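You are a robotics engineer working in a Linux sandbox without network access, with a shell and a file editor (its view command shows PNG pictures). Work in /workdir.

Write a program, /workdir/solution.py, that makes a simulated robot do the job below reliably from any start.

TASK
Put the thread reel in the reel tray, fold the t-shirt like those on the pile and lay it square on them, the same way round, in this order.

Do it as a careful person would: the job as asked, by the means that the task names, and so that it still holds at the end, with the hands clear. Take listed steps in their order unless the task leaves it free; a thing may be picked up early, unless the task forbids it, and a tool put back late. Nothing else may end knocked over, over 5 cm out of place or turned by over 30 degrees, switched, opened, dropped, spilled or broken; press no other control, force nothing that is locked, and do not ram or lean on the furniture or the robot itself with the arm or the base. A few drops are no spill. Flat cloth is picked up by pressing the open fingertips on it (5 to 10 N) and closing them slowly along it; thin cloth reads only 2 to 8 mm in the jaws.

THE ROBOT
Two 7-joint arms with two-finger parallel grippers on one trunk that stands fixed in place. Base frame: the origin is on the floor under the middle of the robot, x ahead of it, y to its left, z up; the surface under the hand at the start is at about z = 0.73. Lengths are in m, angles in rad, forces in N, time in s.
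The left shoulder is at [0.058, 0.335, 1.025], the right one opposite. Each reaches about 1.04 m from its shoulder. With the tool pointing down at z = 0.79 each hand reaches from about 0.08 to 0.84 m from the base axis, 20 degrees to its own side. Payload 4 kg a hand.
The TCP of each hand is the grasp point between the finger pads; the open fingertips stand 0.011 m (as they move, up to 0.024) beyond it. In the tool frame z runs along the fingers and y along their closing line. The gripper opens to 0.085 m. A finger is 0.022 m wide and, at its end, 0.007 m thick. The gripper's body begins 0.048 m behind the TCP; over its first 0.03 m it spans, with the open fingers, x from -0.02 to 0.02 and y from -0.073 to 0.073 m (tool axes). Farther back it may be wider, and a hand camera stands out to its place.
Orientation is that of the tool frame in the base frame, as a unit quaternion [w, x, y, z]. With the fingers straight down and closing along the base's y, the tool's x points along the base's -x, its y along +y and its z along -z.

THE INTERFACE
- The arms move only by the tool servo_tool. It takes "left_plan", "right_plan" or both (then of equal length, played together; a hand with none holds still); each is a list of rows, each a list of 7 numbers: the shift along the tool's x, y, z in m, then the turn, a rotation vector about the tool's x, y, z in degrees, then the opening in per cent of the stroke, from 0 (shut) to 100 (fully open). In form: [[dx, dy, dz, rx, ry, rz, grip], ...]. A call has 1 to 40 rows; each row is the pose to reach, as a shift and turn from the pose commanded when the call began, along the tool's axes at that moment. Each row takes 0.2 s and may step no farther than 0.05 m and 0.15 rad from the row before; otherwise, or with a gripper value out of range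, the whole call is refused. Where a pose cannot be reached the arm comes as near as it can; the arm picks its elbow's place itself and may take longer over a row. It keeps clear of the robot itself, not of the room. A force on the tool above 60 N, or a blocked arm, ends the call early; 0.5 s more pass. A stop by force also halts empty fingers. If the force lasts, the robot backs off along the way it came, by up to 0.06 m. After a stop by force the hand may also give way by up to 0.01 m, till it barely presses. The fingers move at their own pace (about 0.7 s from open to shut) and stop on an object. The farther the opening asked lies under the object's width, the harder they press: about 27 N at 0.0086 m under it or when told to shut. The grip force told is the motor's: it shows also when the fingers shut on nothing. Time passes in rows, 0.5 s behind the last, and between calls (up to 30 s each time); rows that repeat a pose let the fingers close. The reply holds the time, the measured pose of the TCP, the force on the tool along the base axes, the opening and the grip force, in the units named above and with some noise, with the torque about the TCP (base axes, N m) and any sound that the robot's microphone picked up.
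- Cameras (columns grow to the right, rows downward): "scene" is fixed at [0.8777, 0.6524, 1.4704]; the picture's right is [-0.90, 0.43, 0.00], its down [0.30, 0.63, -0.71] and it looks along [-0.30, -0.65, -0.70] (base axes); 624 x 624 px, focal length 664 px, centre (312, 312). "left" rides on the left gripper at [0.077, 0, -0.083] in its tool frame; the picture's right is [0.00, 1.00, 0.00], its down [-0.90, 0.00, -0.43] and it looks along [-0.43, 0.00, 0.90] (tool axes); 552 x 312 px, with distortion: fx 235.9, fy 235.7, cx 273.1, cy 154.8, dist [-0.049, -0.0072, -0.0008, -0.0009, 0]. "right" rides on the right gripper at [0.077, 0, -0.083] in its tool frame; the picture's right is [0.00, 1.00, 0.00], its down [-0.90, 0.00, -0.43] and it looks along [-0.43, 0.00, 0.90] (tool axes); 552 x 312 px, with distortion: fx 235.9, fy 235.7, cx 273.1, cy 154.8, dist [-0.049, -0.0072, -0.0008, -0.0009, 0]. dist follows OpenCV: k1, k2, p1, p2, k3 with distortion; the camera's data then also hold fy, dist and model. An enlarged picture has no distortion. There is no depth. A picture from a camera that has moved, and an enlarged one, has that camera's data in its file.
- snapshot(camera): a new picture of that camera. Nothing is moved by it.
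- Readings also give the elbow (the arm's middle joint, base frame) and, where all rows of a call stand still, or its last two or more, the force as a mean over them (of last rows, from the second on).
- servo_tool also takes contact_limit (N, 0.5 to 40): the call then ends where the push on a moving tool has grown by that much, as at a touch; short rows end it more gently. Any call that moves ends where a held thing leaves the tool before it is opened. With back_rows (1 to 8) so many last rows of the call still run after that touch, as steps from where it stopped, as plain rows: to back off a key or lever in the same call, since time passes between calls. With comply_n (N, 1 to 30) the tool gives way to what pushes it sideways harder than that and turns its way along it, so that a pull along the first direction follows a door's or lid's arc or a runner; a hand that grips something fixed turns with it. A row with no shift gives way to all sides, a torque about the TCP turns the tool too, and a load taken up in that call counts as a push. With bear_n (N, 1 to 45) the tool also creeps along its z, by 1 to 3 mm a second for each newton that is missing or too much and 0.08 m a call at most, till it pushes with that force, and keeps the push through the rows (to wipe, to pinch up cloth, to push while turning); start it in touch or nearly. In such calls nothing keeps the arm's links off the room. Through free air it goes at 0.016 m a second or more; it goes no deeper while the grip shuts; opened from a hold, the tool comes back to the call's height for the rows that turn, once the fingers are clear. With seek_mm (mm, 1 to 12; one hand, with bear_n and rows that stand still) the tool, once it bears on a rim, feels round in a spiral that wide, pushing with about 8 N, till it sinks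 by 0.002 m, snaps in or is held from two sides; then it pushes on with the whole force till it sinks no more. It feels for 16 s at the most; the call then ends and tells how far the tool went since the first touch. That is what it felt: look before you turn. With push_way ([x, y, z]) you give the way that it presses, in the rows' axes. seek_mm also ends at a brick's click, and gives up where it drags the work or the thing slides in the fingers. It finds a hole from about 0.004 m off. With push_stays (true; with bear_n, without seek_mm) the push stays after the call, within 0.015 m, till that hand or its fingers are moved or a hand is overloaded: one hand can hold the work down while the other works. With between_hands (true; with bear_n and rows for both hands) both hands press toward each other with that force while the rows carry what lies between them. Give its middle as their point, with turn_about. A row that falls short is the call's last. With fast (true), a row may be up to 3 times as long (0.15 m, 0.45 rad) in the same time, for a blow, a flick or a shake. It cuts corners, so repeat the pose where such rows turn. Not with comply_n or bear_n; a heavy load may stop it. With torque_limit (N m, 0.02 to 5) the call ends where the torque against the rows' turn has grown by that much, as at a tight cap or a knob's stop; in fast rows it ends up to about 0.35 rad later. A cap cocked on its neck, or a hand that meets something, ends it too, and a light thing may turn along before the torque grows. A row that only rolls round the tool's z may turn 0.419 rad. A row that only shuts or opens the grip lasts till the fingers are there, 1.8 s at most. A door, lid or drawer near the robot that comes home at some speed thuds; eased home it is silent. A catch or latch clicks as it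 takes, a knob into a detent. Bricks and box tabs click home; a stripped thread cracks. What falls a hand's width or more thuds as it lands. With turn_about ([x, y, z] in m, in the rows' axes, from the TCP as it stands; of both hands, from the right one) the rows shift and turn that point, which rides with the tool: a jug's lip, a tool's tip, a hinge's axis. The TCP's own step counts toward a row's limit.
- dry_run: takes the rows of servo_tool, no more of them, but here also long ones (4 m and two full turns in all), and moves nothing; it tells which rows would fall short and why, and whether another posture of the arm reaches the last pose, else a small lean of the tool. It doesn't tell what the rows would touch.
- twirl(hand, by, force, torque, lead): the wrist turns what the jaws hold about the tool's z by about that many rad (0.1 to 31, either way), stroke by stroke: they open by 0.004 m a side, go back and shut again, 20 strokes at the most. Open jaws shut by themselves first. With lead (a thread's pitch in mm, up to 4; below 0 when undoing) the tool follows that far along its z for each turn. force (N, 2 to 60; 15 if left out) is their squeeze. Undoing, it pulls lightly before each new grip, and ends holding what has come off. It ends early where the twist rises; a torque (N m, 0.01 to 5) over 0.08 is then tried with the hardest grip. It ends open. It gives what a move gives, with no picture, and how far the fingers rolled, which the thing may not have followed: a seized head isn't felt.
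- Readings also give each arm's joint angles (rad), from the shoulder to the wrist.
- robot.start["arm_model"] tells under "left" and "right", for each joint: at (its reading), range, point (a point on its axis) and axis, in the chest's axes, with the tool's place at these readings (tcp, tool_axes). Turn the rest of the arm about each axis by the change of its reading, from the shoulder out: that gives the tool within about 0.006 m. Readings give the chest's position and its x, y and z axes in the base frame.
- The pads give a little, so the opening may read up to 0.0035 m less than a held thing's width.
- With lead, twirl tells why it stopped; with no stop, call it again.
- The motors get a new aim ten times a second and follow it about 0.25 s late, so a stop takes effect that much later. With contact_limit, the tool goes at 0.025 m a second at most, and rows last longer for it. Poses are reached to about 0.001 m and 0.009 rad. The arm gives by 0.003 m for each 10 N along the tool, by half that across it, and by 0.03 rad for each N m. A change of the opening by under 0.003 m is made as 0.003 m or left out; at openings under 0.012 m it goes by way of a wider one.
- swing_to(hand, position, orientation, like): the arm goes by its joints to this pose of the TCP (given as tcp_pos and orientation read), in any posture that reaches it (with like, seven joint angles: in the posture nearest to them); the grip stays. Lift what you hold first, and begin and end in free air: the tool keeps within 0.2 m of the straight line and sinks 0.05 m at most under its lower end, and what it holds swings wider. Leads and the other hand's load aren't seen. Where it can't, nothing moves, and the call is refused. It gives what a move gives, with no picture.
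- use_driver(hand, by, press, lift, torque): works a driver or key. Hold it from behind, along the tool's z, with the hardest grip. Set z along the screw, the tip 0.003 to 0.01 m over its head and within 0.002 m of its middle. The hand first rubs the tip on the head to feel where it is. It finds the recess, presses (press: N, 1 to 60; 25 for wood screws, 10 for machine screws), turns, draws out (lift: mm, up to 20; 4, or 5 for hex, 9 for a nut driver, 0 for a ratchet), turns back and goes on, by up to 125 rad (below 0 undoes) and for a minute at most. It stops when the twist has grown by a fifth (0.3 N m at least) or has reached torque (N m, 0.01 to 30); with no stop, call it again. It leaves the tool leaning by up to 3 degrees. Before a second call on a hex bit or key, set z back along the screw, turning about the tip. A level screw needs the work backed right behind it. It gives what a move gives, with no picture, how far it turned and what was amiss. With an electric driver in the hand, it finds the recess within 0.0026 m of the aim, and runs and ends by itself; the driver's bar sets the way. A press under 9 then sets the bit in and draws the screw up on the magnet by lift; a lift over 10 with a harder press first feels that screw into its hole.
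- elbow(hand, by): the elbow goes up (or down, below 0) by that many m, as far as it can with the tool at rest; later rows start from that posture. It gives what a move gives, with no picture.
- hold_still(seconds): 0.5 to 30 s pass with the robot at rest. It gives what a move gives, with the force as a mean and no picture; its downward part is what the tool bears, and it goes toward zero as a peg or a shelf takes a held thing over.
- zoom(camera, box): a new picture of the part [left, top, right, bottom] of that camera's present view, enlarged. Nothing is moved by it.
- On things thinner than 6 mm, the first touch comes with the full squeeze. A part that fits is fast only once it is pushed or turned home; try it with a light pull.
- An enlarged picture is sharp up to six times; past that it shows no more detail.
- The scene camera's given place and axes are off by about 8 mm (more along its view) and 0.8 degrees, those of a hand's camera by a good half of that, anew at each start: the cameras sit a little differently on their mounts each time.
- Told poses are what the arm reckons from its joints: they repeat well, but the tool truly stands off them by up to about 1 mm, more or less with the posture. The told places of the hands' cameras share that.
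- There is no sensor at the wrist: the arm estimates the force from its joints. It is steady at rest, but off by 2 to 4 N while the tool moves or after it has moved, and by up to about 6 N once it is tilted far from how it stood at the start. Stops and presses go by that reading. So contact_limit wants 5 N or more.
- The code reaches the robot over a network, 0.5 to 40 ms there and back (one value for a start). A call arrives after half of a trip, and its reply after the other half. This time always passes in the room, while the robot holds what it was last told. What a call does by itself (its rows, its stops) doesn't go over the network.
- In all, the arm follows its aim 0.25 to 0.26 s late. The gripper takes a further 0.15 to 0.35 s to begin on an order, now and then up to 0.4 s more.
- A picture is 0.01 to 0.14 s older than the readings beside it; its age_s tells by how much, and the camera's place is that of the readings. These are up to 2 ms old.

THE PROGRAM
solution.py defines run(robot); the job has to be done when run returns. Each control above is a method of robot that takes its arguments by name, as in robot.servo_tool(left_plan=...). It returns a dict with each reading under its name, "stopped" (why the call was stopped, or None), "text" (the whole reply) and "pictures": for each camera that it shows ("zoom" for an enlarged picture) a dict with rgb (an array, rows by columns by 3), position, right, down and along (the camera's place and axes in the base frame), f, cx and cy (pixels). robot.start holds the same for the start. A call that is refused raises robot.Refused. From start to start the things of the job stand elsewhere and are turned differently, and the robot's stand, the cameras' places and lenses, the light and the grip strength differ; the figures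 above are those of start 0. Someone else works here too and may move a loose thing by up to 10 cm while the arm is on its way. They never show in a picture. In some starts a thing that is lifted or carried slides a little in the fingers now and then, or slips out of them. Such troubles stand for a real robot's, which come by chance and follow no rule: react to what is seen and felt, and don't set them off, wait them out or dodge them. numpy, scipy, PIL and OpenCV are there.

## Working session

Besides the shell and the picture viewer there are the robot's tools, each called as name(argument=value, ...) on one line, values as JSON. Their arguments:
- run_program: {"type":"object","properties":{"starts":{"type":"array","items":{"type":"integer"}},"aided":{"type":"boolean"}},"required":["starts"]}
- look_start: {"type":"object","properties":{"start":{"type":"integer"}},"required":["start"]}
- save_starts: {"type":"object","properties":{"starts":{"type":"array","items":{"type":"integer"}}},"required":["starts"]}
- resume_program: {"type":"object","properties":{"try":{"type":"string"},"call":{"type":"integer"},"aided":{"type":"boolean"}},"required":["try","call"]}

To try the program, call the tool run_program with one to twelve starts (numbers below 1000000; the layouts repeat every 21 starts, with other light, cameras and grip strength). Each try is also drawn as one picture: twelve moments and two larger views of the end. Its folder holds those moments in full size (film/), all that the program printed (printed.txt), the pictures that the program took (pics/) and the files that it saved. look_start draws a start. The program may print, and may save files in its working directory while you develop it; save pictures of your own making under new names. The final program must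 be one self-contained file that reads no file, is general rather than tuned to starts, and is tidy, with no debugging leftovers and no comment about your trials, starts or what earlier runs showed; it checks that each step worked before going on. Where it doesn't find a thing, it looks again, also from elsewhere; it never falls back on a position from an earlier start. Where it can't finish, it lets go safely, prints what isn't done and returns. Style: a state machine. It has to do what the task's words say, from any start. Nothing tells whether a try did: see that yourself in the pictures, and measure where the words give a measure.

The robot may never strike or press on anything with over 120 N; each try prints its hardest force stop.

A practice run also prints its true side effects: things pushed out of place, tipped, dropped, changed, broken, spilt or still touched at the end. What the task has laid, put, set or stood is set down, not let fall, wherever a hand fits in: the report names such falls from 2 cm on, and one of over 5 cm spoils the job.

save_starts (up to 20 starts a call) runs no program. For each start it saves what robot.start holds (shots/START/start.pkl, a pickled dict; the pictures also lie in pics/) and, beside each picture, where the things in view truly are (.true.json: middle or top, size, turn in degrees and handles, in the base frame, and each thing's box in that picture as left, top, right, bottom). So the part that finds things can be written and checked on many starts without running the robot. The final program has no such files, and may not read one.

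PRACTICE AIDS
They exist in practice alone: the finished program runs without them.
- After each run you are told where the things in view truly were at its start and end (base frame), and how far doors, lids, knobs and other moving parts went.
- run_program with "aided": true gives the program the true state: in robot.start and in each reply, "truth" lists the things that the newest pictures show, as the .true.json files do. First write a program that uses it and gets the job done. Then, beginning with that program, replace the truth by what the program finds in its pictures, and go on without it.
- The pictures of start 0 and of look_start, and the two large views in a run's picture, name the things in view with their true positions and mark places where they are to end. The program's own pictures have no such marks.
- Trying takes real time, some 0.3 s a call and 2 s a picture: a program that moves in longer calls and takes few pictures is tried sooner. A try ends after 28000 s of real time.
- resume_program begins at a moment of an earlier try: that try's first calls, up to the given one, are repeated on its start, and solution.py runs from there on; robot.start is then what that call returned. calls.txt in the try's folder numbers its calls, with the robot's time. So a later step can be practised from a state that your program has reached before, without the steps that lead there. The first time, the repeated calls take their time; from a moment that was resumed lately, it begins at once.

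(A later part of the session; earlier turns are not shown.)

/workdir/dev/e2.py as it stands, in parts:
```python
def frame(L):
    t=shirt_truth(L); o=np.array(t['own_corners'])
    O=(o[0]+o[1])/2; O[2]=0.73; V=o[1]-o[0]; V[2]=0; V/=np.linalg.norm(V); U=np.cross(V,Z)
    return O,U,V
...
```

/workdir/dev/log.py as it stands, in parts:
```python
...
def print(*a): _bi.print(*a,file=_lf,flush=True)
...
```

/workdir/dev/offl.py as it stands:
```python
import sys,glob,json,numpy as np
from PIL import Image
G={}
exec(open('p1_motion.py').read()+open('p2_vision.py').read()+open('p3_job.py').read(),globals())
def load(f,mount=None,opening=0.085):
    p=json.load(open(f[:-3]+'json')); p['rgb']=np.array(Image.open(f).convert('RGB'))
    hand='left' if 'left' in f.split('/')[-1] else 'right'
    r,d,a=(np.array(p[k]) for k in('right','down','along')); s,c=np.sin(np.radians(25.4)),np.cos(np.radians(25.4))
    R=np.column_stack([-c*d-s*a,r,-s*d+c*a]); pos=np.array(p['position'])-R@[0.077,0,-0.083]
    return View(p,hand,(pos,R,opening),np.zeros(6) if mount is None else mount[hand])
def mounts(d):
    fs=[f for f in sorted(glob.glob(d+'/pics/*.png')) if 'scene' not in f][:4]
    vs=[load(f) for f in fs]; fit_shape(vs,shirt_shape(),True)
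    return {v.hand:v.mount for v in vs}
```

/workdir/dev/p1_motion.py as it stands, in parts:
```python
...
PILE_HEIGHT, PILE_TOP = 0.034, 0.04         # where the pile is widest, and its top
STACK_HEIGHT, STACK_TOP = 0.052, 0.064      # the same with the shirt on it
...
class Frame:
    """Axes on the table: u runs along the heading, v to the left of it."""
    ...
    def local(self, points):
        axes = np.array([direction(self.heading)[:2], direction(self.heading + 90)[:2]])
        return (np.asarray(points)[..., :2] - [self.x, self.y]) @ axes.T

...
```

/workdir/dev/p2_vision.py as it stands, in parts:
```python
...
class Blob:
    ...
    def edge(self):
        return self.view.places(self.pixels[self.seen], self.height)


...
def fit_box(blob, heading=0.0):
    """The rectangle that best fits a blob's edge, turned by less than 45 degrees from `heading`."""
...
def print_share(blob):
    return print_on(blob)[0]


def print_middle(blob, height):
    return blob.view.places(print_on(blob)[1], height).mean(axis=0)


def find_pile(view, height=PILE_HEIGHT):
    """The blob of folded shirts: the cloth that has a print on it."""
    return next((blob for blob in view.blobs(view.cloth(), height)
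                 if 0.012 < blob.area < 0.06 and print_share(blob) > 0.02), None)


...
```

run_program(starts=[300300,341209,382118,423027,463936,504845,545754,586663,627572,668481,709390,750299], aided=false)

```text
start 300300: the program ran to its end; ended at 226 s after 93 calls; force stops 0; side effects: none; picture: runs/055_start300300/film.png
truly, at the start (base frame, m): thread reel middle [0.749, 0.35, 0.751], turned -97.0 degrees; reel tray top [0.765, -0.275, 0.734], turned -65.0 degrees; yellow t-shirt middle [0.625, 0.059, 0.732], its own corners (two of the hem, then the upper outer ends) [[0.442, -0.075, 0.732], [0.443, 0.194, 0.735], [0.713, 0.268, 0.733], [0.712, -0.15, 0.733]], the middle of its top edge [0.785, 0.058, 0.732], 100% lying open; folded yellow t-shirt middle [0.525, -0.282, 0.76], turned -86.0 degrees; folded yellow t-shirt middle [0.525, -0.289, 0.74], turned -88.0 degrees; reel tray middle [0.765, -0.275, 0.741], turned -65.0 degrees
truly, at the end (base frame, m): thread reel middle [0.765, -0.276, 0.755], turned -153.0 degrees; reel tray top [0.765, -0.275, 0.734], turned -65.0 degrees; yellow t-shirt middle [0.514, -0.281, 0.781], its own corners (two of the hem, then the upper outer ends) [[0.594, -0.26, 0.783], [0.597, -0.293, 0.78], [0.527, -0.24, 0.781], [0.523, -0.307, 0.782]], the middle of its top edge [0.591, -0.274, 0.776], 29% lying open; folded yellow t-shirt middle [0.525, -0.282, 0.76], turned -86.0 degrees; folded yellow t-shirt middle [0.525, -0.289, 0.74], turned -88.0 degrees; reel tray middle [0.765, -0.275, 0.741], turned -65.0 degrees
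TURN_PACKET: a move was stopped: stopped in row 3 (right hand): the held thing left the tool; the commanded pose is now the measured one

start 341209: the program ran to its end; ended at 193 s after 77 calls; force stops 0; side effects: none; picture: runs/055_start341209/film.png
truly, at the start (base frame, m): thread reel middle [0.593, 0.219, 0.751], turned -170.0 degrees; reel tray top [0.762, -0.257, 0.734], turned -81.0 degrees; yellow t-shirt middle [0.56, 0.018, 0.732], its own corners (two of the hem, then the upper outer ends) [[0.372, -0.11, 0.732], [0.383, 0.159, 0.735], [0.655, 0.223, 0.733], [0.639, -0.195, 0.733]], the middle of its top edge [0.72, 0.011, 0.732], 100% lying open; folded yellow t-shirt middle [0.491, -0.313, 0.76], turned -98.0 degrees; folded yellow t-shirt middle [0.486, -0.327, 0.74], turned -100.0 degrees; reel tray middle [0.762, -0.257, 0.741], turned -81.0 degrees
truly, at the end (base frame, m): thread reel middle [0.761, -0.257, 0.755], turned 152.0 degrees; reel tray top [0.762, -0.257, 0.734], turned -81.0 degrees; yellow t-shirt middle [0.493, -0.31, 0.781], its own corners (two of the hem, then the upper outer ends) [[0.586, -0.297, 0.787], [0.576, -0.345, 0.78], [0.515, -0.277, 0.78], [0.497, -0.344, 0.783]], the middle of its top edge [0.571, -0.323, 0.777], 28% lying open; folded yellow t-shirt middle [0.491, -0.313, 0.76], turned -98.0 degrees; folded yellow t-shirt middle [0.486, -0.327, 0.74], turned -100.0 degrees; reel tray middle [0.762, -0.257, 0.741], turned -81.0 degrees

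start 382118: the program ran to its end; ended at 194 s after 77 calls; force stops 0; side effects: none; picture: runs/055_start382118/film.png
truly, at the start (base frame, m): thread reel middle [0.719, 0.209, 0.751], turned -9.0 degrees; reel tray top [0.732, -0.276, 0.734], turned -101.0 degrees; yellow t-shirt middle [0.567, 0.022, 0.732], its own corners (two of the hem, then the upper outer ends) [[0.39, -0.119, 0.732], [0.38, 0.15, 0.735], [0.647, 0.234, 0.733], [0.662, -0.184, 0.733]], the middle of its top edge [0.727, 0.028, 0.732], 100% lying open; folded yellow t-shirt middle [0.495, -0.325, 0.76], turned -85.0 degrees; folded yellow t-shirt middle [0.495, -0.331, 0.74], turned -88.0 degrees; reel tray middle [0.732, -0.276, 0.741], turned -101.0 degrees
truly, at the end (base frame, m): thread reel middle [0.731, -0.276, 0.755], turned -44.0 degrees; reel tray top [0.732, -0.276, 0.734], turned -101.0 degrees; yellow t-shirt middle [0.49, -0.315, 0.782], its own corners (two of the hem, then the upper outer ends) [[0.577, -0.277, 0.78], [0.558, -0.325, 0.779], [0.512, -0.282, 0.781], [0.505, -0.35, 0.784]], the middle of its top edge [0.573, -0.318, 0.783], 28% lying open; folded yellow t-shirt middle [0.495, -0.325, 0.76], turned -85.0 degrees; folded yellow t-shirt middle [0.495, -0.331, 0.74], turned -88.0 degrees; reel tray middle [0.732, -0.276, 0.741], turned -101.0 degrees

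start 423027: the program ran to its end; ended at 188 s after 77 calls; force stops 0; side effects: none; picture: runs/055_start423027/film.png
truly, at the start (base frame, m): thread reel middle [0.547, 0.367, 0.751], turned -118.0 degrees; reel tray top [0.728, -0.158, 0.734], turned -81.0 degrees; yellow t-shirt middle [0.588, 0.131, 0.732], its own corners (two of the hem, then the upper outer ends) [[0.422, -0.023, 0.732], [0.392, 0.245, 0.735], [0.652, 0.349, 0.733], [0.698, -0.067, 0.733]], the middle of its top edge [0.747, 0.149, 0.732], 100% lying open; folded yellow t-shirt middle [0.5, -0.235, 0.76], turned -101.0 degrees; folded yellow t-shirt middle [0.495, -0.25, 0.74], turned -104.0 degrees; reel tray middle [0.728, -0.158, 0.741], turned -81.0 degrees
truly, at the end (base frame, m): thread reel middle [0.727, -0.159, 0.755], turned -159.0 degrees; reel tray top [0.728, -0.158, 0.734], turned -81.0 degrees; yellow t-shirt middle [0.49, -0.232, 0.781], its own corners (two of the hem, then the upper outer ends) [[0.579, -0.231, 0.78], [0.571, -0.272, 0.779], [0.51, -0.199, 0.78], [0.492, -0.262, 0.781]], the middle of its top edge [0.565, -0.247, 0.776], 29% lying open; folded yellow t-shirt middle [0.5, -0.235, 0.76], turned -101.0 degrees; folded yellow t-shirt middle [0.495, -0.25, 0.74], turned -104.0 degrees; reel tray middle [0.728, -0.158, 0.741], turned -81.0 degrees

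start 463936: the program ran to its end; ended at 181 s after 77 calls; force stops 0; side effects: none; picture: runs/055_start463936/film.png
truly, at the start (base frame, m): thread reel middle [0.728, 0.343, 0.751], turned -120.0 degrees; reel tray top [0.761, -0.196, 0.734], turned -68.0 degrees; yellow t-shirt middle [0.553, 0.117, 0.732], its own corners (two of the hem, then the upper outer ends) [[0.368, -0.015, 0.732], [0.373, 0.254, 0.735], [0.644, 0.324, 0.733], [0.637, -0.094, 0.733]], the middle of its top edge [0.713, 0.114, 0.732], 100% lying open; folded yellow t-shirt middle [0.49, -0.229, 0.76], turned -90.0 degrees; folded yellow t-shirt middle [0.487, -0.239, 0.74], turned -92.0 degrees; reel tray middle [0.761, -0.196, 0.741], turned -68.0 degrees
truly, at the end (base frame, m): thread reel middle [0.76, -0.194, 0.755], turned -157.0 degrees; reel tray top [0.761, -0.196, 0.734], turned -68.0 degrees; yellow t-shirt middle [0.478, -0.225, 0.781], its own corners (two of the hem, then the upper outer ends) [[0.563, -0.208, 0.781], [0.553, -0.244, 0.78], [0.503, -0.189, 0.78], [0.489, -0.256, 0.784]], the middle of its top edge [0.559, -0.234, 0.781], 27% lying open; folded yellow t-shirt middle [0.49, -0.229, 0.76], turned -90.0 degrees; folded yellow t-shirt middle [0.487, -0.239, 0.74], turned -92.0 degrees; reel tray middle [0.761, -0.196, 0.741], turned -68.0 degrees

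start 504845: the program ran to its end; ended at 191 s after 77 calls; force stops 0; side effects: none; picture: runs/055_start504845/film.png
truly, at the start (base frame, m): thread reel middle [0.508, 0.352, 0.751], turned -139.0 degrees; reel tray top [0.701, -0.302, 0.734], turned -115.0 degrees; yellow t-shirt middle [0.531, 0.071, 0.732], its own corners (two of the hem, then the upper outer ends) [[0.34, -0.052, 0.732], [0.358, 0.217, 0.735], [0.632, 0.273, 0.733], [0.604, -0.144, 0.733]], the middle of its top edge [0.691, 0.06, 0.732], 100% lying open; folded yellow t-shirt middle [0.492, -0.277, 0.76], turned -85.0 degrees; folded yellow t-shirt middle [0.492, -0.284, 0.74], turned -88.0 degrees
truly, at the end (base frame, m): thread reel middle [0.7, -0.302, 0.755], turned 170.0 degrees; reel tray top [0.701, -0.302, 0.734], turned -115.0 degrees; yellow t-shirt middle [0.483, -0.278, 0.781], its own corners (two of the hem, then the upper outer ends) [[0.564, -0.243, 0.781], [0.553, -0.286, 0.779], [0.505, -0.239, 0.78], [0.499, -0.308, 0.784]], the middle of its top edge [0.568, -0.273, 0.778], 28% lying open; folded yellow t-shirt middle [0.492, -0.277, 0.76], turned -85.0 degrees; folded yellow t-shirt middle [0.492, -0.284, 0.74], turned -88.0 degrees; reel tray middle [0.701, -0.302, 0.741], turned -115.0 degrees

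start 545754: the program ran to its end; ended at 178 s after 77 calls; force stops 0; side effects: none; picture: runs/055_start545754/film.png
truly, at the start (base frame, m): thread reel middle [0.659, 0.362, 0.751], turned 4.0 degrees; reel tray top [0.745, -0.174, 0.734], turned -66.0 degrees; yellow t-shirt middle [0.513, 0.117, 0.732], its own corners (two of the hem, then the upper outer ends) [[0.331, -0.019, 0.732], [0.33, 0.251, 0.735], [0.599, 0.327, 0.733], [0.601, -0.092, 0.733]], the middle of its top edge [0.673, 0.118, 0.732], 100% lying open; folded yellow t-shirt middle [0.489, -0.228, 0.76], turned -77.0 degrees; folded yellow t-shirt middle [0.489, -0.231, 0.74], turned -80.0 degrees; reel tray middle [0.745, -0.174, 0.741], turned -66.0 degrees
truly, at the end (base frame, m): thread reel middle [0.745, -0.175, 0.755], turned -35.0 degrees; reel tray top [0.745, -0.174, 0.734], turned -66.0 degrees; yellow t-shirt middle [0.483, -0.224, 0.781], its own corners (two of the hem, then the upper outer ends) [[0.559, -0.188, 0.781], [0.558, -0.231, 0.779], [0.494, -0.186, 0.779], [0.496, -0.251, 0.782]], the middle of its top edge [0.565, -0.211, 0.778], 28% lying open; folded yellow t-shirt middle [0.489, -0.228, 0.76], turned -77.0 degrees; folded yellow t-shirt middle [0.489, -0.231, 0.74], turned -80.0 degrees; reel tray middle [0.745, -0.174, 0.741], turned -66.0 degrees

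start 586663: the program ran to its end; ended at 188 s after 77 calls; force stops 0; side effects: none; picture: runs/055_start586663/film.png
truly, at the start (base frame, m): thread reel middle [0.655, 0.389, 0.751], turned 171.0 degrees; reel tray top [0.763, -0.219, 0.734], turned -106.0 degrees; yellow t-shirt middle [0.628, 0.162, 0.732], its own corners (two of the hem, then the upper outer ends) [[0.447, 0.025, 0.732], [0.444, 0.294, 0.735], [0.713, 0.372, 0.733], [0.717, -0.046, 0.733]], the middle of its top edge [0.788, 0.164, 0.732], 100% lying open; folded yellow t-shirt middle [0.568, -0.185, 0.76], turned -78.0 degrees; folded yellow t-shirt middle [0.568, -0.188, 0.74], turned -81.0 degrees; reel tray middle [0.763, -0.219, 0.741], turned -106.0 degrees
truly, at the end (base frame, m): thread reel middle [0.763, -0.221, 0.755], turned 130.0 degrees; reel tray top [0.763, -0.219, 0.734], turned -106.0 degrees; yellow t-shirt middle [0.564, -0.185, 0.781], its own corners (two of the hem, then the upper outer ends) [[0.646, -0.145, 0.783], [0.652, -0.193, 0.781], [0.577, -0.15, 0.78], [0.581, -0.213, 0.783]], the middle of its top edge [0.637, -0.163, 0.776], 28% lying open; folded yellow t-shirt middle [0.568, -0.185, 0.76], turned -78.0 degrees; folded yellow t-shirt middle [0.568, -0.188, 0.74], turned -81.0 degrees; reel tray middle [0.763, -0.219, 0.741], turned -106.0 degrees

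start 627572: the program ran to its end; ended at 185 s after 77 calls; force stops 0; side effects: none; picture: runs/055_start627572/film.png
truly, at the start (base frame, m): thread reel middle [0.497, 0.278, 0.751], turned -117.0 degrees; reel tray top [0.768, -0.257, 0.734], turned -114.0 degrees; yellow t-shirt middle [0.5, 0.008, 0.732], its own corners (two of the hem, then the upper outer ends) [[0.318, -0.128, 0.732], [0.317, 0.141, 0.735], [0.586, 0.218, 0.733], [0.589, -0.201, 0.733]], the middle of its top edge [0.66, 0.009, 0.732], 100% lying open; folded yellow t-shirt middle [0.51, -0.329, 0.76], turned -94.0 degrees; folded yellow t-shirt middle [0.506, -0.341, 0.74], turned -97.0 degrees; reel tray middle [0.768, -0.257, 0.741], turned -114.0 degrees
truly, at the end (base frame, m): thread reel middle [0.767, -0.257, 0.755], turned -165.0 degrees; reel tray top [0.768, -0.257, 0.734], turned -114.0 degrees; yellow t-shirt middle [0.503, -0.323, 0.782], its own corners (two of the hem, then the upper outer ends) [[0.588, -0.309, 0.781], [0.57, -0.344, 0.779], [0.529, -0.288, 0.78], [0.516, -0.358, 0.784]], the middle of its top edge [0.588, -0.331, 0.777], 27% lying open; folded yellow t-shirt middle [0.51, -0.329, 0.76], turned -94.0 degrees; folded yellow t-shirt middle [0.506, -0.341, 0.74], turned -97.0 degrees; reel tray middle [0.768, -0.257, 0.741], turned -114.0 degrees

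start 668481: the program ran to its end; ended at 193 s after 77 calls; force stops 0; side effects: none; picture: runs/055_start668481/film.png
truly, at the start (base frame, m): thread reel middle [0.73, 0.382, 0.751], turned -82.0 degrees; reel tray top [0.746, -0.232, 0.734], turned -111.0 degrees; yellow t-shirt middle [0.582, 0.06, 0.732], its own corners (two of the hem, then the upper outer ends) [[0.396, -0.07, 0.732], [0.403, 0.199, 0.735], [0.675, 0.266, 0.733], [0.663, -0.152, 0.733]], the middle of its top edge [0.742, 0.055, 0.732], 100% lying open; folded yellow t-shirt middle [0.508, -0.269, 0.76], turned -105.0 degrees; folded yellow t-shirt middle [0.502, -0.285, 0.74], turned -108.0 degrees; reel tray middle [0.746, -0.232, 0.741], turned -111.0 degrees
truly, at the end (base frame, m): thread reel middle [0.746, -0.23, 0.755], turned -126.0 degrees; reel tray top [0.746, -0.232, 0.734], turned -111.0 degrees; yellow t-shirt middle [0.497, -0.259, 0.781], its own corners (two of the hem, then the upper outer ends) [[0.578, -0.26, 0.781], [0.563, -0.303, 0.78], [0.53, -0.233, 0.779], [0.497, -0.294, 0.785]], the middle of its top edge [0.574, -0.297, 0.778], 28% lying open; folded yellow t-shirt middle [0.508, -0.269, 0.76], turned -105.0 degrees; folded yellow t-shirt middle [0.502, -0.285, 0.74], turned -108.0 degrees; reel tray middle [0.746, -0.232, 0.741], turned -111.0 degrees

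start 709390: the program ran to its end; ended at 200 s after 77 calls; force stops 0; side effects: none; picture: runs/055_start709390/film.png
truly, at the start (base frame, m): thread reel middle [0.555, 0.255, 0.751], turned -90.0 degrees; reel tray top [0.736, -0.347, 0.734], turned -69.0 degrees; yellow t-shirt middle [0.62, -0.037, 0.732], its own corners (two of the hem, then the upper outer ends) [[0.437, -0.171, 0.732], [0.438, 0.098, 0.735], [0.708, 0.172, 0.733], [0.707, -0.246, 0.733]], the middle of its top edge [0.78, -0.037, 0.732], 100% lying open; folded yellow t-shirt middle [0.476, -0.368, 0.76], turned -90.0 degrees; folded yellow t-shirt middle [0.473, -0.378, 0.74], turned -92.0 degrees; reel tray middle [0.736, -0.347, 0.741], turned -69.0 degrees
truly, at the end (base frame, m): thread reel middle [0.736, -0.348, 0.755], turned -141.0 degrees; reel tray top [0.736, -0.347, 0.734], turned -69.0 degrees; yellow t-shirt middle [0.462, -0.366, 0.781], its own corners (two of the hem, then the upper outer ends) [[0.541, -0.34, 0.781], [0.531, -0.376, 0.779], [0.485, -0.33, 0.78], [0.474, -0.395, 0.784]], the middle of its top edge [0.548, -0.367, 0.777], 28% lying open; folded yellow t-shirt middle [0.476, -0.368, 0.76], turned -90.0 degrees; folded yellow t-shirt middle [0.473, -0.378, 0.74], turned -92.0 degrees; reel tray middle [0.736, -0.347, 0.741], turned -69.0 degrees

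start 750299: the program ran to its end; ended at 195 s after 77 calls; force stops 0; side effects: none; picture: runs/055_start750299/film.png
truly, at the start (base frame, m): thread reel middle [0.414, 0.301, 0.751], turned 176.0 degrees; reel tray top [0.698, -0.237, 0.734], turned -126.0 degrees; yellow t-shirt middle [0.521, 0.054, 0.732], its own corners (two of the hem, then the upper outer ends) [[0.339, -0.082, 0.732], [0.338, 0.188, 0.735], [0.607, 0.264, 0.733], [0.609, -0.155, 0.733]], the middle of its top edge [0.681, 0.055, 0.732], 100% lying open; folded yellow t-shirt middle [0.486, -0.294, 0.76], turned -92.0 degrees; folded yellow t-shirt middle [0.483, -0.305, 0.74], turned -95.0 degrees; reel tray middle [0.698, -0.237, 0.741], turned -126.0 degrees
truly, at the end (base frame, m): thread reel middle [0.697, -0.235, 0.755], turned 125.0 degrees; reel tray top [0.698, -0.237, 0.734], turned -126.0 degrees; yellow t-shirt middle [0.476, -0.295, 0.781], its own corners (two of the hem, then the upper outer ends) [[0.56, -0.264, 0.782], [0.559, -0.318, 0.781], [0.501, -0.264, 0.779], [0.487, -0.33, 0.784]], the middle of its top edge [0.559, -0.299, 0.778], 29% lying open; folded yellow t-shirt middle [0.486, -0.294, 0.76], turned -92.0 degrees; folded yellow t-shirt middle [0.483, -0.305, 0.74], turned -95.0 degrees; reel tray middle [0.698, -0.237, 0.741], turned -126.0 degrees
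```

```bash
cd /workdir/dev; python3 t6.py 055 | cut -c1-100; python3 - <<'E'
from PIL import Image, ImageDraw
import glob
W=Image.new('RGB',(260*6,520))
for i,d in enumerate(sorted(glob.glob('/workdir/runs/055*'))):
    t=Image.open(sorted(glob.glob(d+'/pics/*right.png'))[-1]).convert('RGB').crop((166,10,386,230)).resize((260,260),Image.LANCZOS); ImageDraw.Draw(t).text((3,3),d.split('/')[-1],fill=(255,0,255))
    W.paste(t,(i%6*260,i//6*260))
W.save('/workdir/pics/s.jpg',quality=90)
E
sed -n 60,80p /workdir/runs/055_start300300/calls.txt | paste - - - -; cmp /workdir/solution.py solution_055.py && echo same
```

```text
055_start300300  pile [-12.   6.] -11 top [-20.  -1.] -20 near -80 far 84 share 0.103 
055_start341209  pile [-13.   7.] -11 top [-7.  2.] -6 near -78 far 94 share 0.101 
055_start382118  pile [-14.   7.] -12 top [-10.   6.] -10 near -77 far 84 share 0.105 
055_start423027  pile [-14.   6.] -12 top [-21.  -0.] -20 near -79 far 90 share 0.107 
055_start463936  pile [-13.   7.] -12 top [-18.   2.] -17 near -84 far 78 share 0.105 
055_start504845  pile [-13.   7.] -11 top [-10.  -2.] -9 near -82 far 83 share 0.102 
055_start545754  pile [-14.   7.] -12 top [-9.  2.] -8 near -78 far 85 share 0.101 
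055_start586663  pile [-13.   6.] -11 top [-13.   1.] -12 near -80 far 91 share 0.101 
055_start627572  pile [-13.   7.] -12 top [-10.   5.] -9 near -78 far 83 share 0.109 
055_start668481  pile [-14.   6.] -12 top [-15.   4.] -14 near -81 far 78 share 0.106 
055_start709390  pile [-13.   7.] -11 top [-15.  -0.] -14 near -85 far 78 share 0.105 
055_start750299  pile [-13.   7.] -12 top [-14.  -2.] -14 near -81 far 80 share 0.106 
60 140.6 s servo_tool	61 143.2 s servo_tool	62 143.3 s snapshot	63 145.8 s servo_tool
64 145.8 s snapshot	65 151.2 s servo_tool	66 152.5 s servo_tool	67 154.1 s servo_tool
68 161.6 s servo_tool	69 162.7 s servo_tool	70 164.3 s hold_still	71 165.2 s servo_tool
72 166.1 s servo_tool	73 170.2 s swing_to	74 171.0 s servo_tool	75 174.1 s swing_to
76 176.4 s servo_tool	77 176.4 s snapshot	78 178.8 s servo_tool	79 178.8 s snapshot
80 180.8 s servo_tool			
same
```

View /workdir/pics/s.jpg

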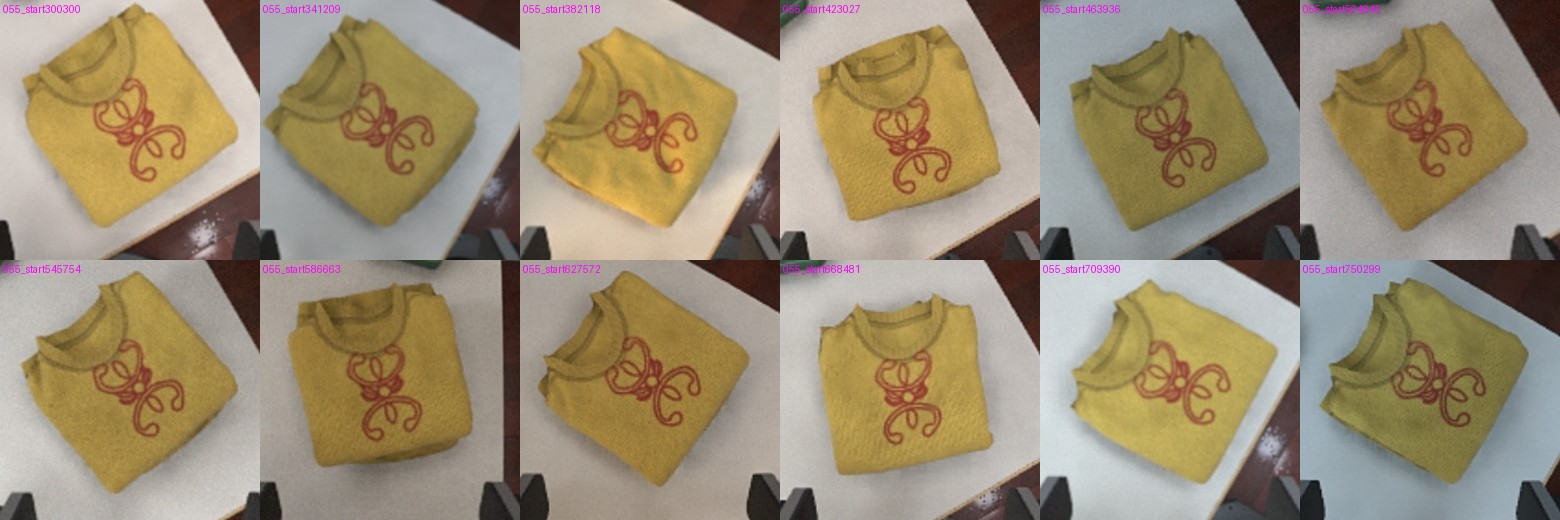

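run_program(starts=[791208,832117,873026,913935,954844,995753,36672,77581,118490], aided=false)

```text
start 791208: the program ran to its end; ended at 195 s after 77 calls; force stops 0; side effects: none; picture: runs/056_start791208/film.png
truly, at the start (base frame, m): thread reel middle [0.697, 0.264, 0.751], turned -77.0 degrees; reel tray top [0.765, -0.26, 0.734], turned -57.0 degrees; yellow t-shirt middle [0.558, 0.01, 0.732], its own corners (two of the hem, then the upper outer ends) [[0.379, -0.13, 0.732], [0.372, 0.139, 0.735], [0.639, 0.221, 0.733], [0.651, -0.197, 0.733]], the middle of its top edge [0.718, 0.014, 0.732], 100% lying open; folded yellow t-shirt middle [0.554, -0.326, 0.76], turned -95.0 degrees; folded yellow t-shirt middle [0.55, -0.339, 0.74], turned -97.0 degrees; reel tray middle [0.765, -0.26, 0.741], turned -57.0 degrees
truly, at the end (base frame, m): thread reel middle [0.765, -0.26, 0.755], turned -114.0 degrees; reel tray top [0.765, -0.26, 0.734], turned -57.0 degrees; yellow t-shirt middle [0.549, -0.324, 0.781], its own corners (two of the hem, then the upper outer ends) [[0.634, -0.307, 0.779], [0.628, -0.346, 0.779], [0.574, -0.294, 0.779], [0.553, -0.357, 0.783]], the middle of its top edge [0.627, -0.34, 0.782], 28% lying open; folded yellow t-shirt middle [0.554, -0.326, 0.76], turned -95.0 degrees; folded yellow t-shirt middle [0.55, -0.339, 0.74], turned -97.0 degrees; reel tray middle [0.765, -0.26, 0.741], turned -57.0 degrees

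start 832117: the program ran to its end; ended at 196 s after 84 calls; force stops 0; side effects: none; picture: runs/056_start832117/film.png
truly, at the start (base frame, m): thread reel middle [0.72, 0.295, 0.751], turned -6.0 degrees; reel tray top [0.706, -0.118, 0.734], turned -115.0 degrees; yellow t-shirt middle [0.516, 0.14, 0.732], its own corners (two of the hem, then the upper outer ends) [[0.333, 0.005, 0.732], [0.334, 0.274, 0.735], [0.604, 0.349, 0.733], [0.603, -0.069, 0.733]], the middle of its top edge [0.676, 0.14, 0.732], 100% lying open; folded yellow t-shirt middle [0.448, -0.153, 0.76], turned -90.0 degrees; folded yellow t-shirt middle [0.445, -0.163, 0.74], turned -93.0 degrees; reel tray middle [0.706, -0.118, 0.741], turned -115.0 degrees
truly, at the end (base frame, m): thread reel middle [0.705, -0.118, 0.755], turned -37.0 degrees; reel tray top [0.706, -0.118, 0.734], turned -115.0 degrees; yellow t-shirt middle [0.433, -0.149, 0.78], its own corners (two of the hem, then the upper outer ends) [[0.516, -0.122, 0.78], [0.514, -0.173, 0.78], [0.452, -0.12, 0.779], [0.439, -0.187, 0.784]], the middle of its top edge [0.514, -0.152, 0.777], 29% lying open; folded yellow t-shirt middle [0.448, -0.153, 0.76], turned -90.0 degrees; folded yellow t-shirt middle [0.445, -0.163, 0.74], turned -93.0 degrees; reel tray middle [0.706, -0.118, 0.741], turned -115.0 degrees

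start 873026: the program ran to its end; ended at 202 s after 84 calls; force stops 0; side effects: none; picture: runs/056_start873026/film.png
truly, at the start (base frame, m): thread reel middle [0.576, 0.181, 0.751], turned -9.0 degrees; reel tray top [0.758, -0.311, 0.734], turned -85.0 degrees; yellow t-shirt middle [0.616, -0.01, 0.732], its own corners (two of the hem, then the upper outer ends) [[0.433, -0.145, 0.732], [0.434, 0.124, 0.735], [0.704, 0.199, 0.733], [0.703, -0.219, 0.733]], the middle of its top edge [0.776, -0.01, 0.732], 100% lying open; folded yellow t-shirt middle [0.558, -0.322, 0.76], turned -79.0 degrees; folded yellow t-shirt middle [0.558, -0.325, 0.74], turned -82.0 degrees; reel tray middle [0.758, -0.311, 0.741], turned -85.0 degrees
truly, at the end (base frame, m): thread reel middle [0.757, -0.312, 0.755], turned -52.0 degrees; reel tray top [0.758, -0.311, 0.734], turned -85.0 degrees; yellow t-shirt middle [0.551, -0.319, 0.781], its own corners (two of the hem, then the upper outer ends) [[0.628, -0.283, 0.781], [0.624, -0.323, 0.78], [0.568, -0.28, 0.78], [0.575, -0.345, 0.784]], the middle of its top edge [0.631, -0.3, 0.777], 28% lying open; folded yellow t-shirt middle [0.558, -0.322, 0.76], turned -79.0 degrees; folded yellow t-shirt middle [0.558, -0.325, 0.74], turned -82.0 degrees; reel tray middle [0.758, -0.311, 0.741], turned -85.0 degrees

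start 913935: the program ran to its end; ended at 186 s after 77 calls; force stops 0; side effects: none; picture: runs/056_start913935/film.png
truly, at the start (base frame, m): thread reel middle [0.523, 0.304, 0.751], turned 66.0 degrees; reel tray top [0.725, -0.153, 0.734], turned -96.0 degrees; yellow t-shirt middle [0.566, 0.09, 0.732], its own corners (two of the hem, then the upper outer ends) [[0.383, -0.045, 0.732], [0.384, 0.224, 0.735], [0.654, 0.299, 0.733], [0.653, -0.119, 0.733]], the middle of its top edge [0.726, 0.09, 0.732], 100% lying open; folded yellow t-shirt middle [0.493, -0.236, 0.76], turned -84.0 degrees; folded yellow t-shirt middle [0.493, -0.242, 0.74], turned -87.0 degrees; reel tray middle [0.725, -0.153, 0.741], turned -96.0 degrees
truly, at the end (base frame, m): thread reel middle [0.724, -0.152, 0.755], turned 27.0 degrees; reel tray top [0.725, -0.153, 0.734], turned -96.0 degrees; yellow t-shirt middle [0.486, -0.238, 0.781], its own corners (two of the hem, then the upper outer ends) [[0.573, -0.202, 0.785], [0.576, -0.248, 0.78], [0.495, -0.198, 0.78], [0.495, -0.269, 0.782]], the middle of its top edge [0.56, -0.23, 0.776], 29% lying open; folded yellow t-shirt middle [0.493, -0.236, 0.76], turned -84.0 degrees; folded yellow t-shirt middle [0.493, -0.242, 0.74], turned -87.0 degrees; reel tray middle [0.725, -0.153, 0.741], turned -96.0 degrees

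start 954844: the program ran to its end; ended at 196 s after 77 calls; force stops 0; side effects: none; picture: runs/056_start954844/film.png
truly, at the start (base frame, m): thread reel middle [0.609, 0.32, 0.751], turned 113.0 degrees; reel tray top [0.774, -0.274, 0.734], turned -118.0 degrees; yellow t-shirt middle [0.593, 0.079, 0.732], its own corners (two of the hem, then the upper outer ends) [[0.406, -0.049, 0.732], [0.416, 0.22, 0.735], [0.688, 0.284, 0.733], [0.673, -0.133, 0.733]], the middle of its top edge [0.753, 0.073, 0.732], 100% lying open; folded yellow t-shirt middle [0.535, -0.286, 0.76], turned -91.0 degrees; folded yellow t-shirt middle [0.532, -0.297, 0.74], turned -94.0 degrees; reel tray middle [0.774, -0.274, 0.741], turned -118.0 degrees
truly, at the end (base frame, m): thread reel middle [0.775, -0.273, 0.755], turned 68.0 degrees; reel tray top [0.774, -0.274, 0.734], turned -118.0 degrees; yellow t-shirt middle [0.522, -0.283, 0.781], its own corners (two of the hem, then the upper outer ends) [[0.607, -0.265, 0.781], [0.593, -0.304, 0.78], [0.545, -0.245, 0.78], [0.531, -0.312, 0.783]], the middle of its top edge [0.602, -0.287, 0.784], 27% lying open; folded yellow t-shirt middle [0.535, -0.286, 0.76], turned -91.0 degrees; folded yellow t-shirt middle [0.532, -0.297, 0.74], turned -94.0 degrees; reel tray middle [0.774, -0.274, 0.741], turned -118.0 degrees

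start 995753: the program ran to its end; ended at 195 s after 79 calls; force stops 0; side effects: none; picture: runs/056_start995753/film.png
truly, at the start (base frame, m): thread reel middle [0.578, 0.318, 0.751], turned 144.0 degrees; reel tray top [0.751, -0.178, 0.734], turned -95.0 degrees; yellow t-shirt middle [0.566, 0.04, 0.732], its own corners (two of the hem, then the upper outer ends) [[0.383, -0.095, 0.732], [0.384, 0.174, 0.735], [0.654, 0.249, 0.733], [0.653, -0.169, 0.733]], the middle of its top edge [0.726, 0.04, 0.732], 100% lying open; folded yellow t-shirt middle [0.504, -0.273, 0.76], turned -93.0 degrees; folded yellow t-shirt middle [0.5, -0.285, 0.74], turned -95.0 degrees; reel tray middle [0.751, -0.178, 0.741], turned -95.0 degrees
truly, at the end (base frame, m): thread reel middle [0.747, -0.179, 0.755], turned 108.0 degrees; reel tray top [0.751, -0.178, 0.734], turned -95.0 degrees; yellow t-shirt middle [0.486, -0.268, 0.781], its own corners (two of the hem, then the upper outer ends) [[0.569, -0.247, 0.781], [0.552, -0.288, 0.779], [0.514, -0.239, 0.78], [0.498, -0.308, 0.784]], the middle of its top edge [0.573, -0.274, 0.777], 28% lying open; folded yellow t-shirt middle [0.504, -0.273, 0.76], turned -93.0 degrees; folded yellow t-shirt middle [0.5, -0.285, 0.74], turned -95.0 degrees; reel tray middle [0.751, -0.178, 0.741], turned -95.0 degrees

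start 36672: the program ran to its end; ended at 178 s after 77 calls; force stops 0; side effects: none; picture: runs/056_start36672/film.png
truly, at the start (base frame, m): thread reel middle [0.659, 0.362, 0.751], turned 4.0 degrees; reel tray top [0.745, -0.174, 0.734], turned -66.0 degrees; yellow t-shirt middle [0.513, 0.117, 0.732], its own corners (two of the hem, then the upper outer ends) [[0.331, -0.019, 0.732], [0.33, 0.25, 0.735], [0.599, 0.326, 0.733], [0.601, -0.092, 0.733]], the middle of its top edge [0.673, 0.118, 0.732], 100% lying open; folded yellow t-shirt middle [0.489, -0.228, 0.76], turned -77.0 degrees; folded yellow t-shirt middle [0.489, -0.231, 0.74], turned -80.0 degrees; reel tray middle [0.745, -0.174, 0.741], turned -66.0 degrees
truly, at the end (base frame, m): thread reel middle [0.746, -0.174, 0.755], turned -35.0 degrees; reel tray top [0.745, -0.174, 0.734], turned -66.0 degrees; yellow t-shirt middle [0.486, -0.229, 0.782], its own corners (two of the hem, then the upper outer ends) [[0.57, -0.19, 0.781], [0.568, -0.226, 0.78], [0.491, -0.19, 0.78], [0.498, -0.258, 0.783]], the middle of its top edge [0.559, -0.21, 0.781], 29% lying open; folded yellow t-shirt middle [0.489, -0.228, 0.76], turned -77.0 degrees; folded yellow t-shirt middle [0.489, -0.231, 0.74], turned -80.0 degrees; reel tray middle [0.745, -0.174, 0.741], turned -66.0 degrees

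start 77581: the program ran to its end; ended at 214 s after 99 calls; force stops 0; side effects: none; picture: runs/056_start77581/film.png
truly, at the start (base frame, m): thread reel middle [0.655, 0.389, 0.751], turned 171.0 degrees; reel tray top [0.763, -0.219, 0.734], turned -106.0 degrees; yellow t-shirt middle [0.628, 0.162, 0.732], its own corners (two of the hem, then the upper outer ends) [[0.447, 0.025, 0.732], [0.444, 0.294, 0.735], [0.713, 0.372, 0.733], [0.717, -0.046, 0.733]], the middle of its top edge [0.788, 0.164, 0.732], 100% lying open; folded yellow t-shirt middle [0.568, -0.185, 0.76], turned -78.0 degrees; folded yellow t-shirt middle [0.568, -0.188, 0.74], turned -81.0 degrees; reel tray middle [0.763, -0.219, 0.741], turned -106.0 degrees
truly, at the end (base frame, m): thread reel middle [0.76, -0.219, 0.755], turned 130.0 degrees; reel tray top [0.763, -0.219, 0.734], turned -106.0 degrees; yellow t-shirt middle [0.547, -0.181, 0.78], its own corners (two of the hem, then the upper outer ends) [[0.628, -0.156, 0.782], [0.623, -0.209, 0.779], [0.559, -0.138, 0.78], [0.56, -0.208, 0.781]], the middle of its top edge [0.628, -0.168, 0.777], 29% lying open; folded yellow t-shirt middle [0.569, -0.185, 0.76], turned -78.0 degrees; folded yellow t-shirt middle [0.568, -0.188, 0.74], turned -81.0 degrees; reel tray middle [0.763, -0.219, 0.741], turned -106.0 degrees

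start 118490: the program ran to its end; ended at 195 s after 77 calls; force stops 0; side effects: none; picture: runs/056_start118490/film.png
truly, at the start (base frame, m): thread reel middle [0.497, 0.278, 0.751], turned -117.0 degrees; reel tray top [0.768, -0.257, 0.734], turned -114.0 degrees; yellow t-shirt middle [0.5, 0.008, 0.732], its own corners (two of the hem, then the upper outer ends) [[0.318, -0.128, 0.732], [0.317, 0.141, 0.735], [0.586, 0.218, 0.733], [0.589, -0.201, 0.733]], the middle of its top edge [0.66, 0.009, 0.732], 100% lying open; folded yellow t-shirt middle [0.51, -0.329, 0.76], turned -94.0 degrees; folded yellow t-shirt middle [0.506, -0.341, 0.74], turned -97.0 degrees; reel tray middle [0.768, -0.257, 0.741], turned -114.0 degrees
truly, at the end (base frame, m): thread reel middle [0.767, -0.257, 0.755], turned -164.0 degrees; reel tray top [0.768, -0.257, 0.734], turned -114.0 degrees; yellow t-shirt middle [0.505, -0.326, 0.781], its own corners (two of the hem, then the upper outer ends) [[0.591, -0.297, 0.781], [0.578, -0.339, 0.779], [0.53, -0.292, 0.78], [0.519, -0.361, 0.785]], the middle of its top edge [0.589, -0.329, 0.778], 28% lying open; folded yellow t-shirt middle [0.51, -0.329, 0.76], turned -94.0 degrees; folded yellow t-shirt middle [0.506, -0.341, 0.74], turned -97.0 degrees; reel tray middle [0.768, -0.257, 0.741], turned -114.0 degrees
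```

```bash
cd /workdir/dev; python3 -c "print([s%21 for s in (791208, 832117, 873026, 913935, 954844, 995753, 36672, 77581, 118490)])"; python3 t6.py 056 | cut -c1-100; python3 - <<'E'
from PIL import Image, ImageDraw
import glob
W=Image.new('RGB',(260*5,520))
for i,d in enumerate(sorted(glob.glob('/workdir/runs/056*'))):
    t=Image.open(sorted(glob.glob(d+'/pics/*right.png'))[-1]).convert('RGB').crop((166,10,386,230)).resize((260,260),Image.LANCZOS); ImageDraw.Draw(t).text((3,3),d.split('/')[-1],fill=(255,0,255))
    W.paste(t,(i%5*260,i//5*260))
W.save('/workdir/pics/s.jpg',quality=90)
E
cmp /workdir/solution.py solution_055.py && echo same
```

```text
[12, 13, 14, 15, 16, 17, 6, 7, 8]
056_start118490  pile [-14.   7.] -12 top [-9. -1.] -8 near -78 far 85 share 0.103 
056_start36672   pile [-13.   7.] -11 top [-14.  -1.] -13 near -79 far 93 share 0.102 
056_start77581   pile [-14.   2.] -13 top [-13.   5.] -12 near -84 far 81 share 0.101 
056_start791208  pile [-13.   6.] -11 top [-12.  -2.] -11 near -80 far 88 share 0.100 
056_start832117  pile [-13.   6.] -12 top [-18.   4.] -18 near -86 far 75 share 0.108 
056_start873026  pile [-13.   7.] -12 top [-12.   3.] -11 near -81 far 83 share 0.105 
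056_start913935  pile [-13.   7.] -12 top [-19.  -4.] -18 near -79 far 90 share 0.105 
056_start954844  pile [-12.   7.] -11 top [-17.  -1.] -16 near -84 far 78 share 0.102 
056_start995753  pile [-13.   6.] -11 top [-18.   6.] -17 near -89 far 76 share 0.107 
same
```

View /workdir/pics/s.jpg

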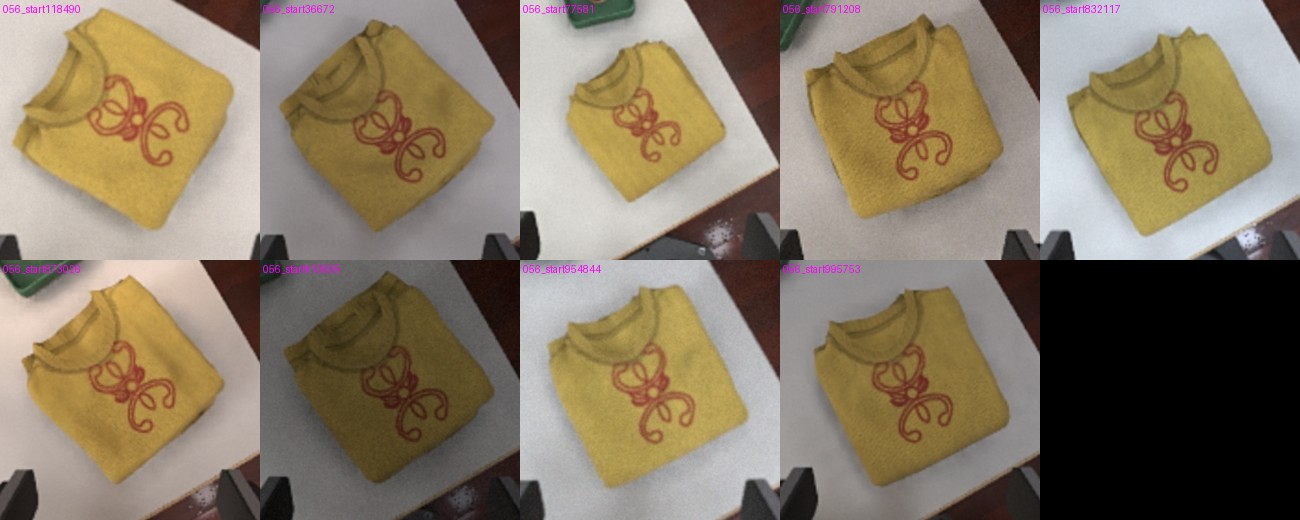

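```bash
cd /workdir/dev; cat > t16.py <<'E'
exec(open('offl.py').read())
from PIL import ImageDraw
d='/workdir/runs/056_start77581'; m=mounts(d); fs=[f for f in sorted(glob.glob(d+'/pics/*.png')) if 'scene' not in f]
T=Frame(.5685,-.185,12); tiles=[]
for f in fs[10:]:
    v=load(f,m); h=PILE_HEIGHT if int(f.split('/')[-1][:3])<95 else STACK_HEIGHT; b=find_pile(v,h)
    s=f.split('/')[-1][:3]+' z%.2f'%(v.picture['position'][2]-.73)
    if b:
        e=T.local(b.edge())*1000; x=fit_box(b)
        s+=' whole %.2f box %s %.1f %.0fx%.0f print %s share %.3f near %.0f far %.0f sides %.0f %.0f'%(b.seen.mean(),(T.local(x.centre)*1000).round(),x.frame.heading-12,x.length*1e3,x.width*1e3,(T.local(print_middle(b,PILE_TOP if h==PILE_HEIGHT else STACK_TOP))*1000).round(),print_share(b),np.median(e[(e[:,0]<-50)&(abs(e[:,1])<50),0]),np.median(e[(e[:,0]>45)&(abs(e[:,1])<60),0]),np.median(e[(e[:,1]<-50)&(abs(e[:,0])<50),1]),np.median(e[(e[:,1]>50)&(abs(e[:,0])<50),1]))
    print(s); tiles.append(f)
W=Image.new('RGB',(400*4,226+400))
for i,f in enumerate([tiles[0],tiles[1],tiles[-2],tiles[-1]]):
    t=Image.open(f).convert('RGB').resize((400,226),Image.LANCZOS); ImageDraw.Draw(t).text((3,3),f[-13:],fill=(255,0,255)); W.paste(t,(i*400,0))
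fl=sorted(glob.glob(d+'/film/*')); print([f.split('/')[-1] for f in fl])
W.paste(Image.open(d+'/film.png').convert('RGB').crop((0,600,1280,1000)),(0,226))
W.save('/workdir/pics/s.jpg',quality=90)
E
python3 t16.py; sed -n '76,$p' /workdir/runs/056_start77581/calls.txt | awk '{printf "%s:%s ", $1,substr($4,1,4)}'
```

```text
070 z0.33 whole 1.00 box [-6. -0.] -2.5 163x152 print [-19.   7.] share 0.087 near -90 far 76 sides -79 77
072 z0.33 whole 0.70 box [-3. 14.] 1.0 159x147 print [-13.   8.] share 0.065 near -84 far 77 sides nan 89
074 z0.42 whole 1.00 box [-4.  2.] 0.7 160x161 print [-15.   8.] share 0.067 near -85 far 77 sides -80 84
083 z0.33 whole 1.00 box [-6. -0.] -2.3 163x152 print [-19.   7.] share 0.086 near -90 far 76 sides -78 77
085 z0.33 whole 1.00 box [-5.  0.] 0.4 161x159 print [-17.   8.] share 0.075 near -87 far 76 sides -80 82
104 z0.33 whole 0.96 box [-16.   6.] -6.0 165x166 print [-34.  11.] share 0.101 near -100 far 68 sides -79 90
106 z0.42 whole 1.00 box [-14.   7.] -6.3 166x164 print [-34.  11.] share 0.100 near -100 far 70 sides -78 89
114 z0.33 whole 0.96 box [-15.   7.] -6.2 164x167 print [-28.  11.] share 0.102 near -99 far 68 sides -80 91
116 z0.42 whole 1.00 box [-14.   7.] -6.1 165x166 print [-28.  11.] share 0.101 near -98 far 70 sides -79 91
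124 z0.33 whole 0.96 box [-14.   7.] -6.2 163x168 print [-25.  10.] share 0.102 near -98 far 68 sides -80 91
126 z0.42 whole 1.00 box [-13.   7.] -6.1 164x166 print [-24.  11.] share 0.101 near -97 far 71 sides -79 91
['00_0s.png', '01_20s.png', '02_32s.png', '03_50s.png', '04_62s.png', '05_83s.png', '06_97s.png', '07_120s.png', '08_140s.png', '09_171s.png', '10_191s.png', '11_214s.png']
76:serv 77:serv 78:serv 79:snap 80:serv 81:snap 82:serv 83:serv 84:serv 85:serv 86:serv 87:serv 88:snap 89:serv 90:snap 91:serv 92:serv 93:serv 94:serv 95:serv 96:serv 97:snap 98:serv 99:snap 
numpy/_core/fromnumeric.py:3860: RuntimeWarning: Mean of empty slice.
  return _methods._mean(a, axis=axis, dtype=dtype,
numpy/_core/_methods.py:144: RuntimeWarning: invalid value encountered in scalar divide
  ret = ret.dtype.type(ret / rcount)
```

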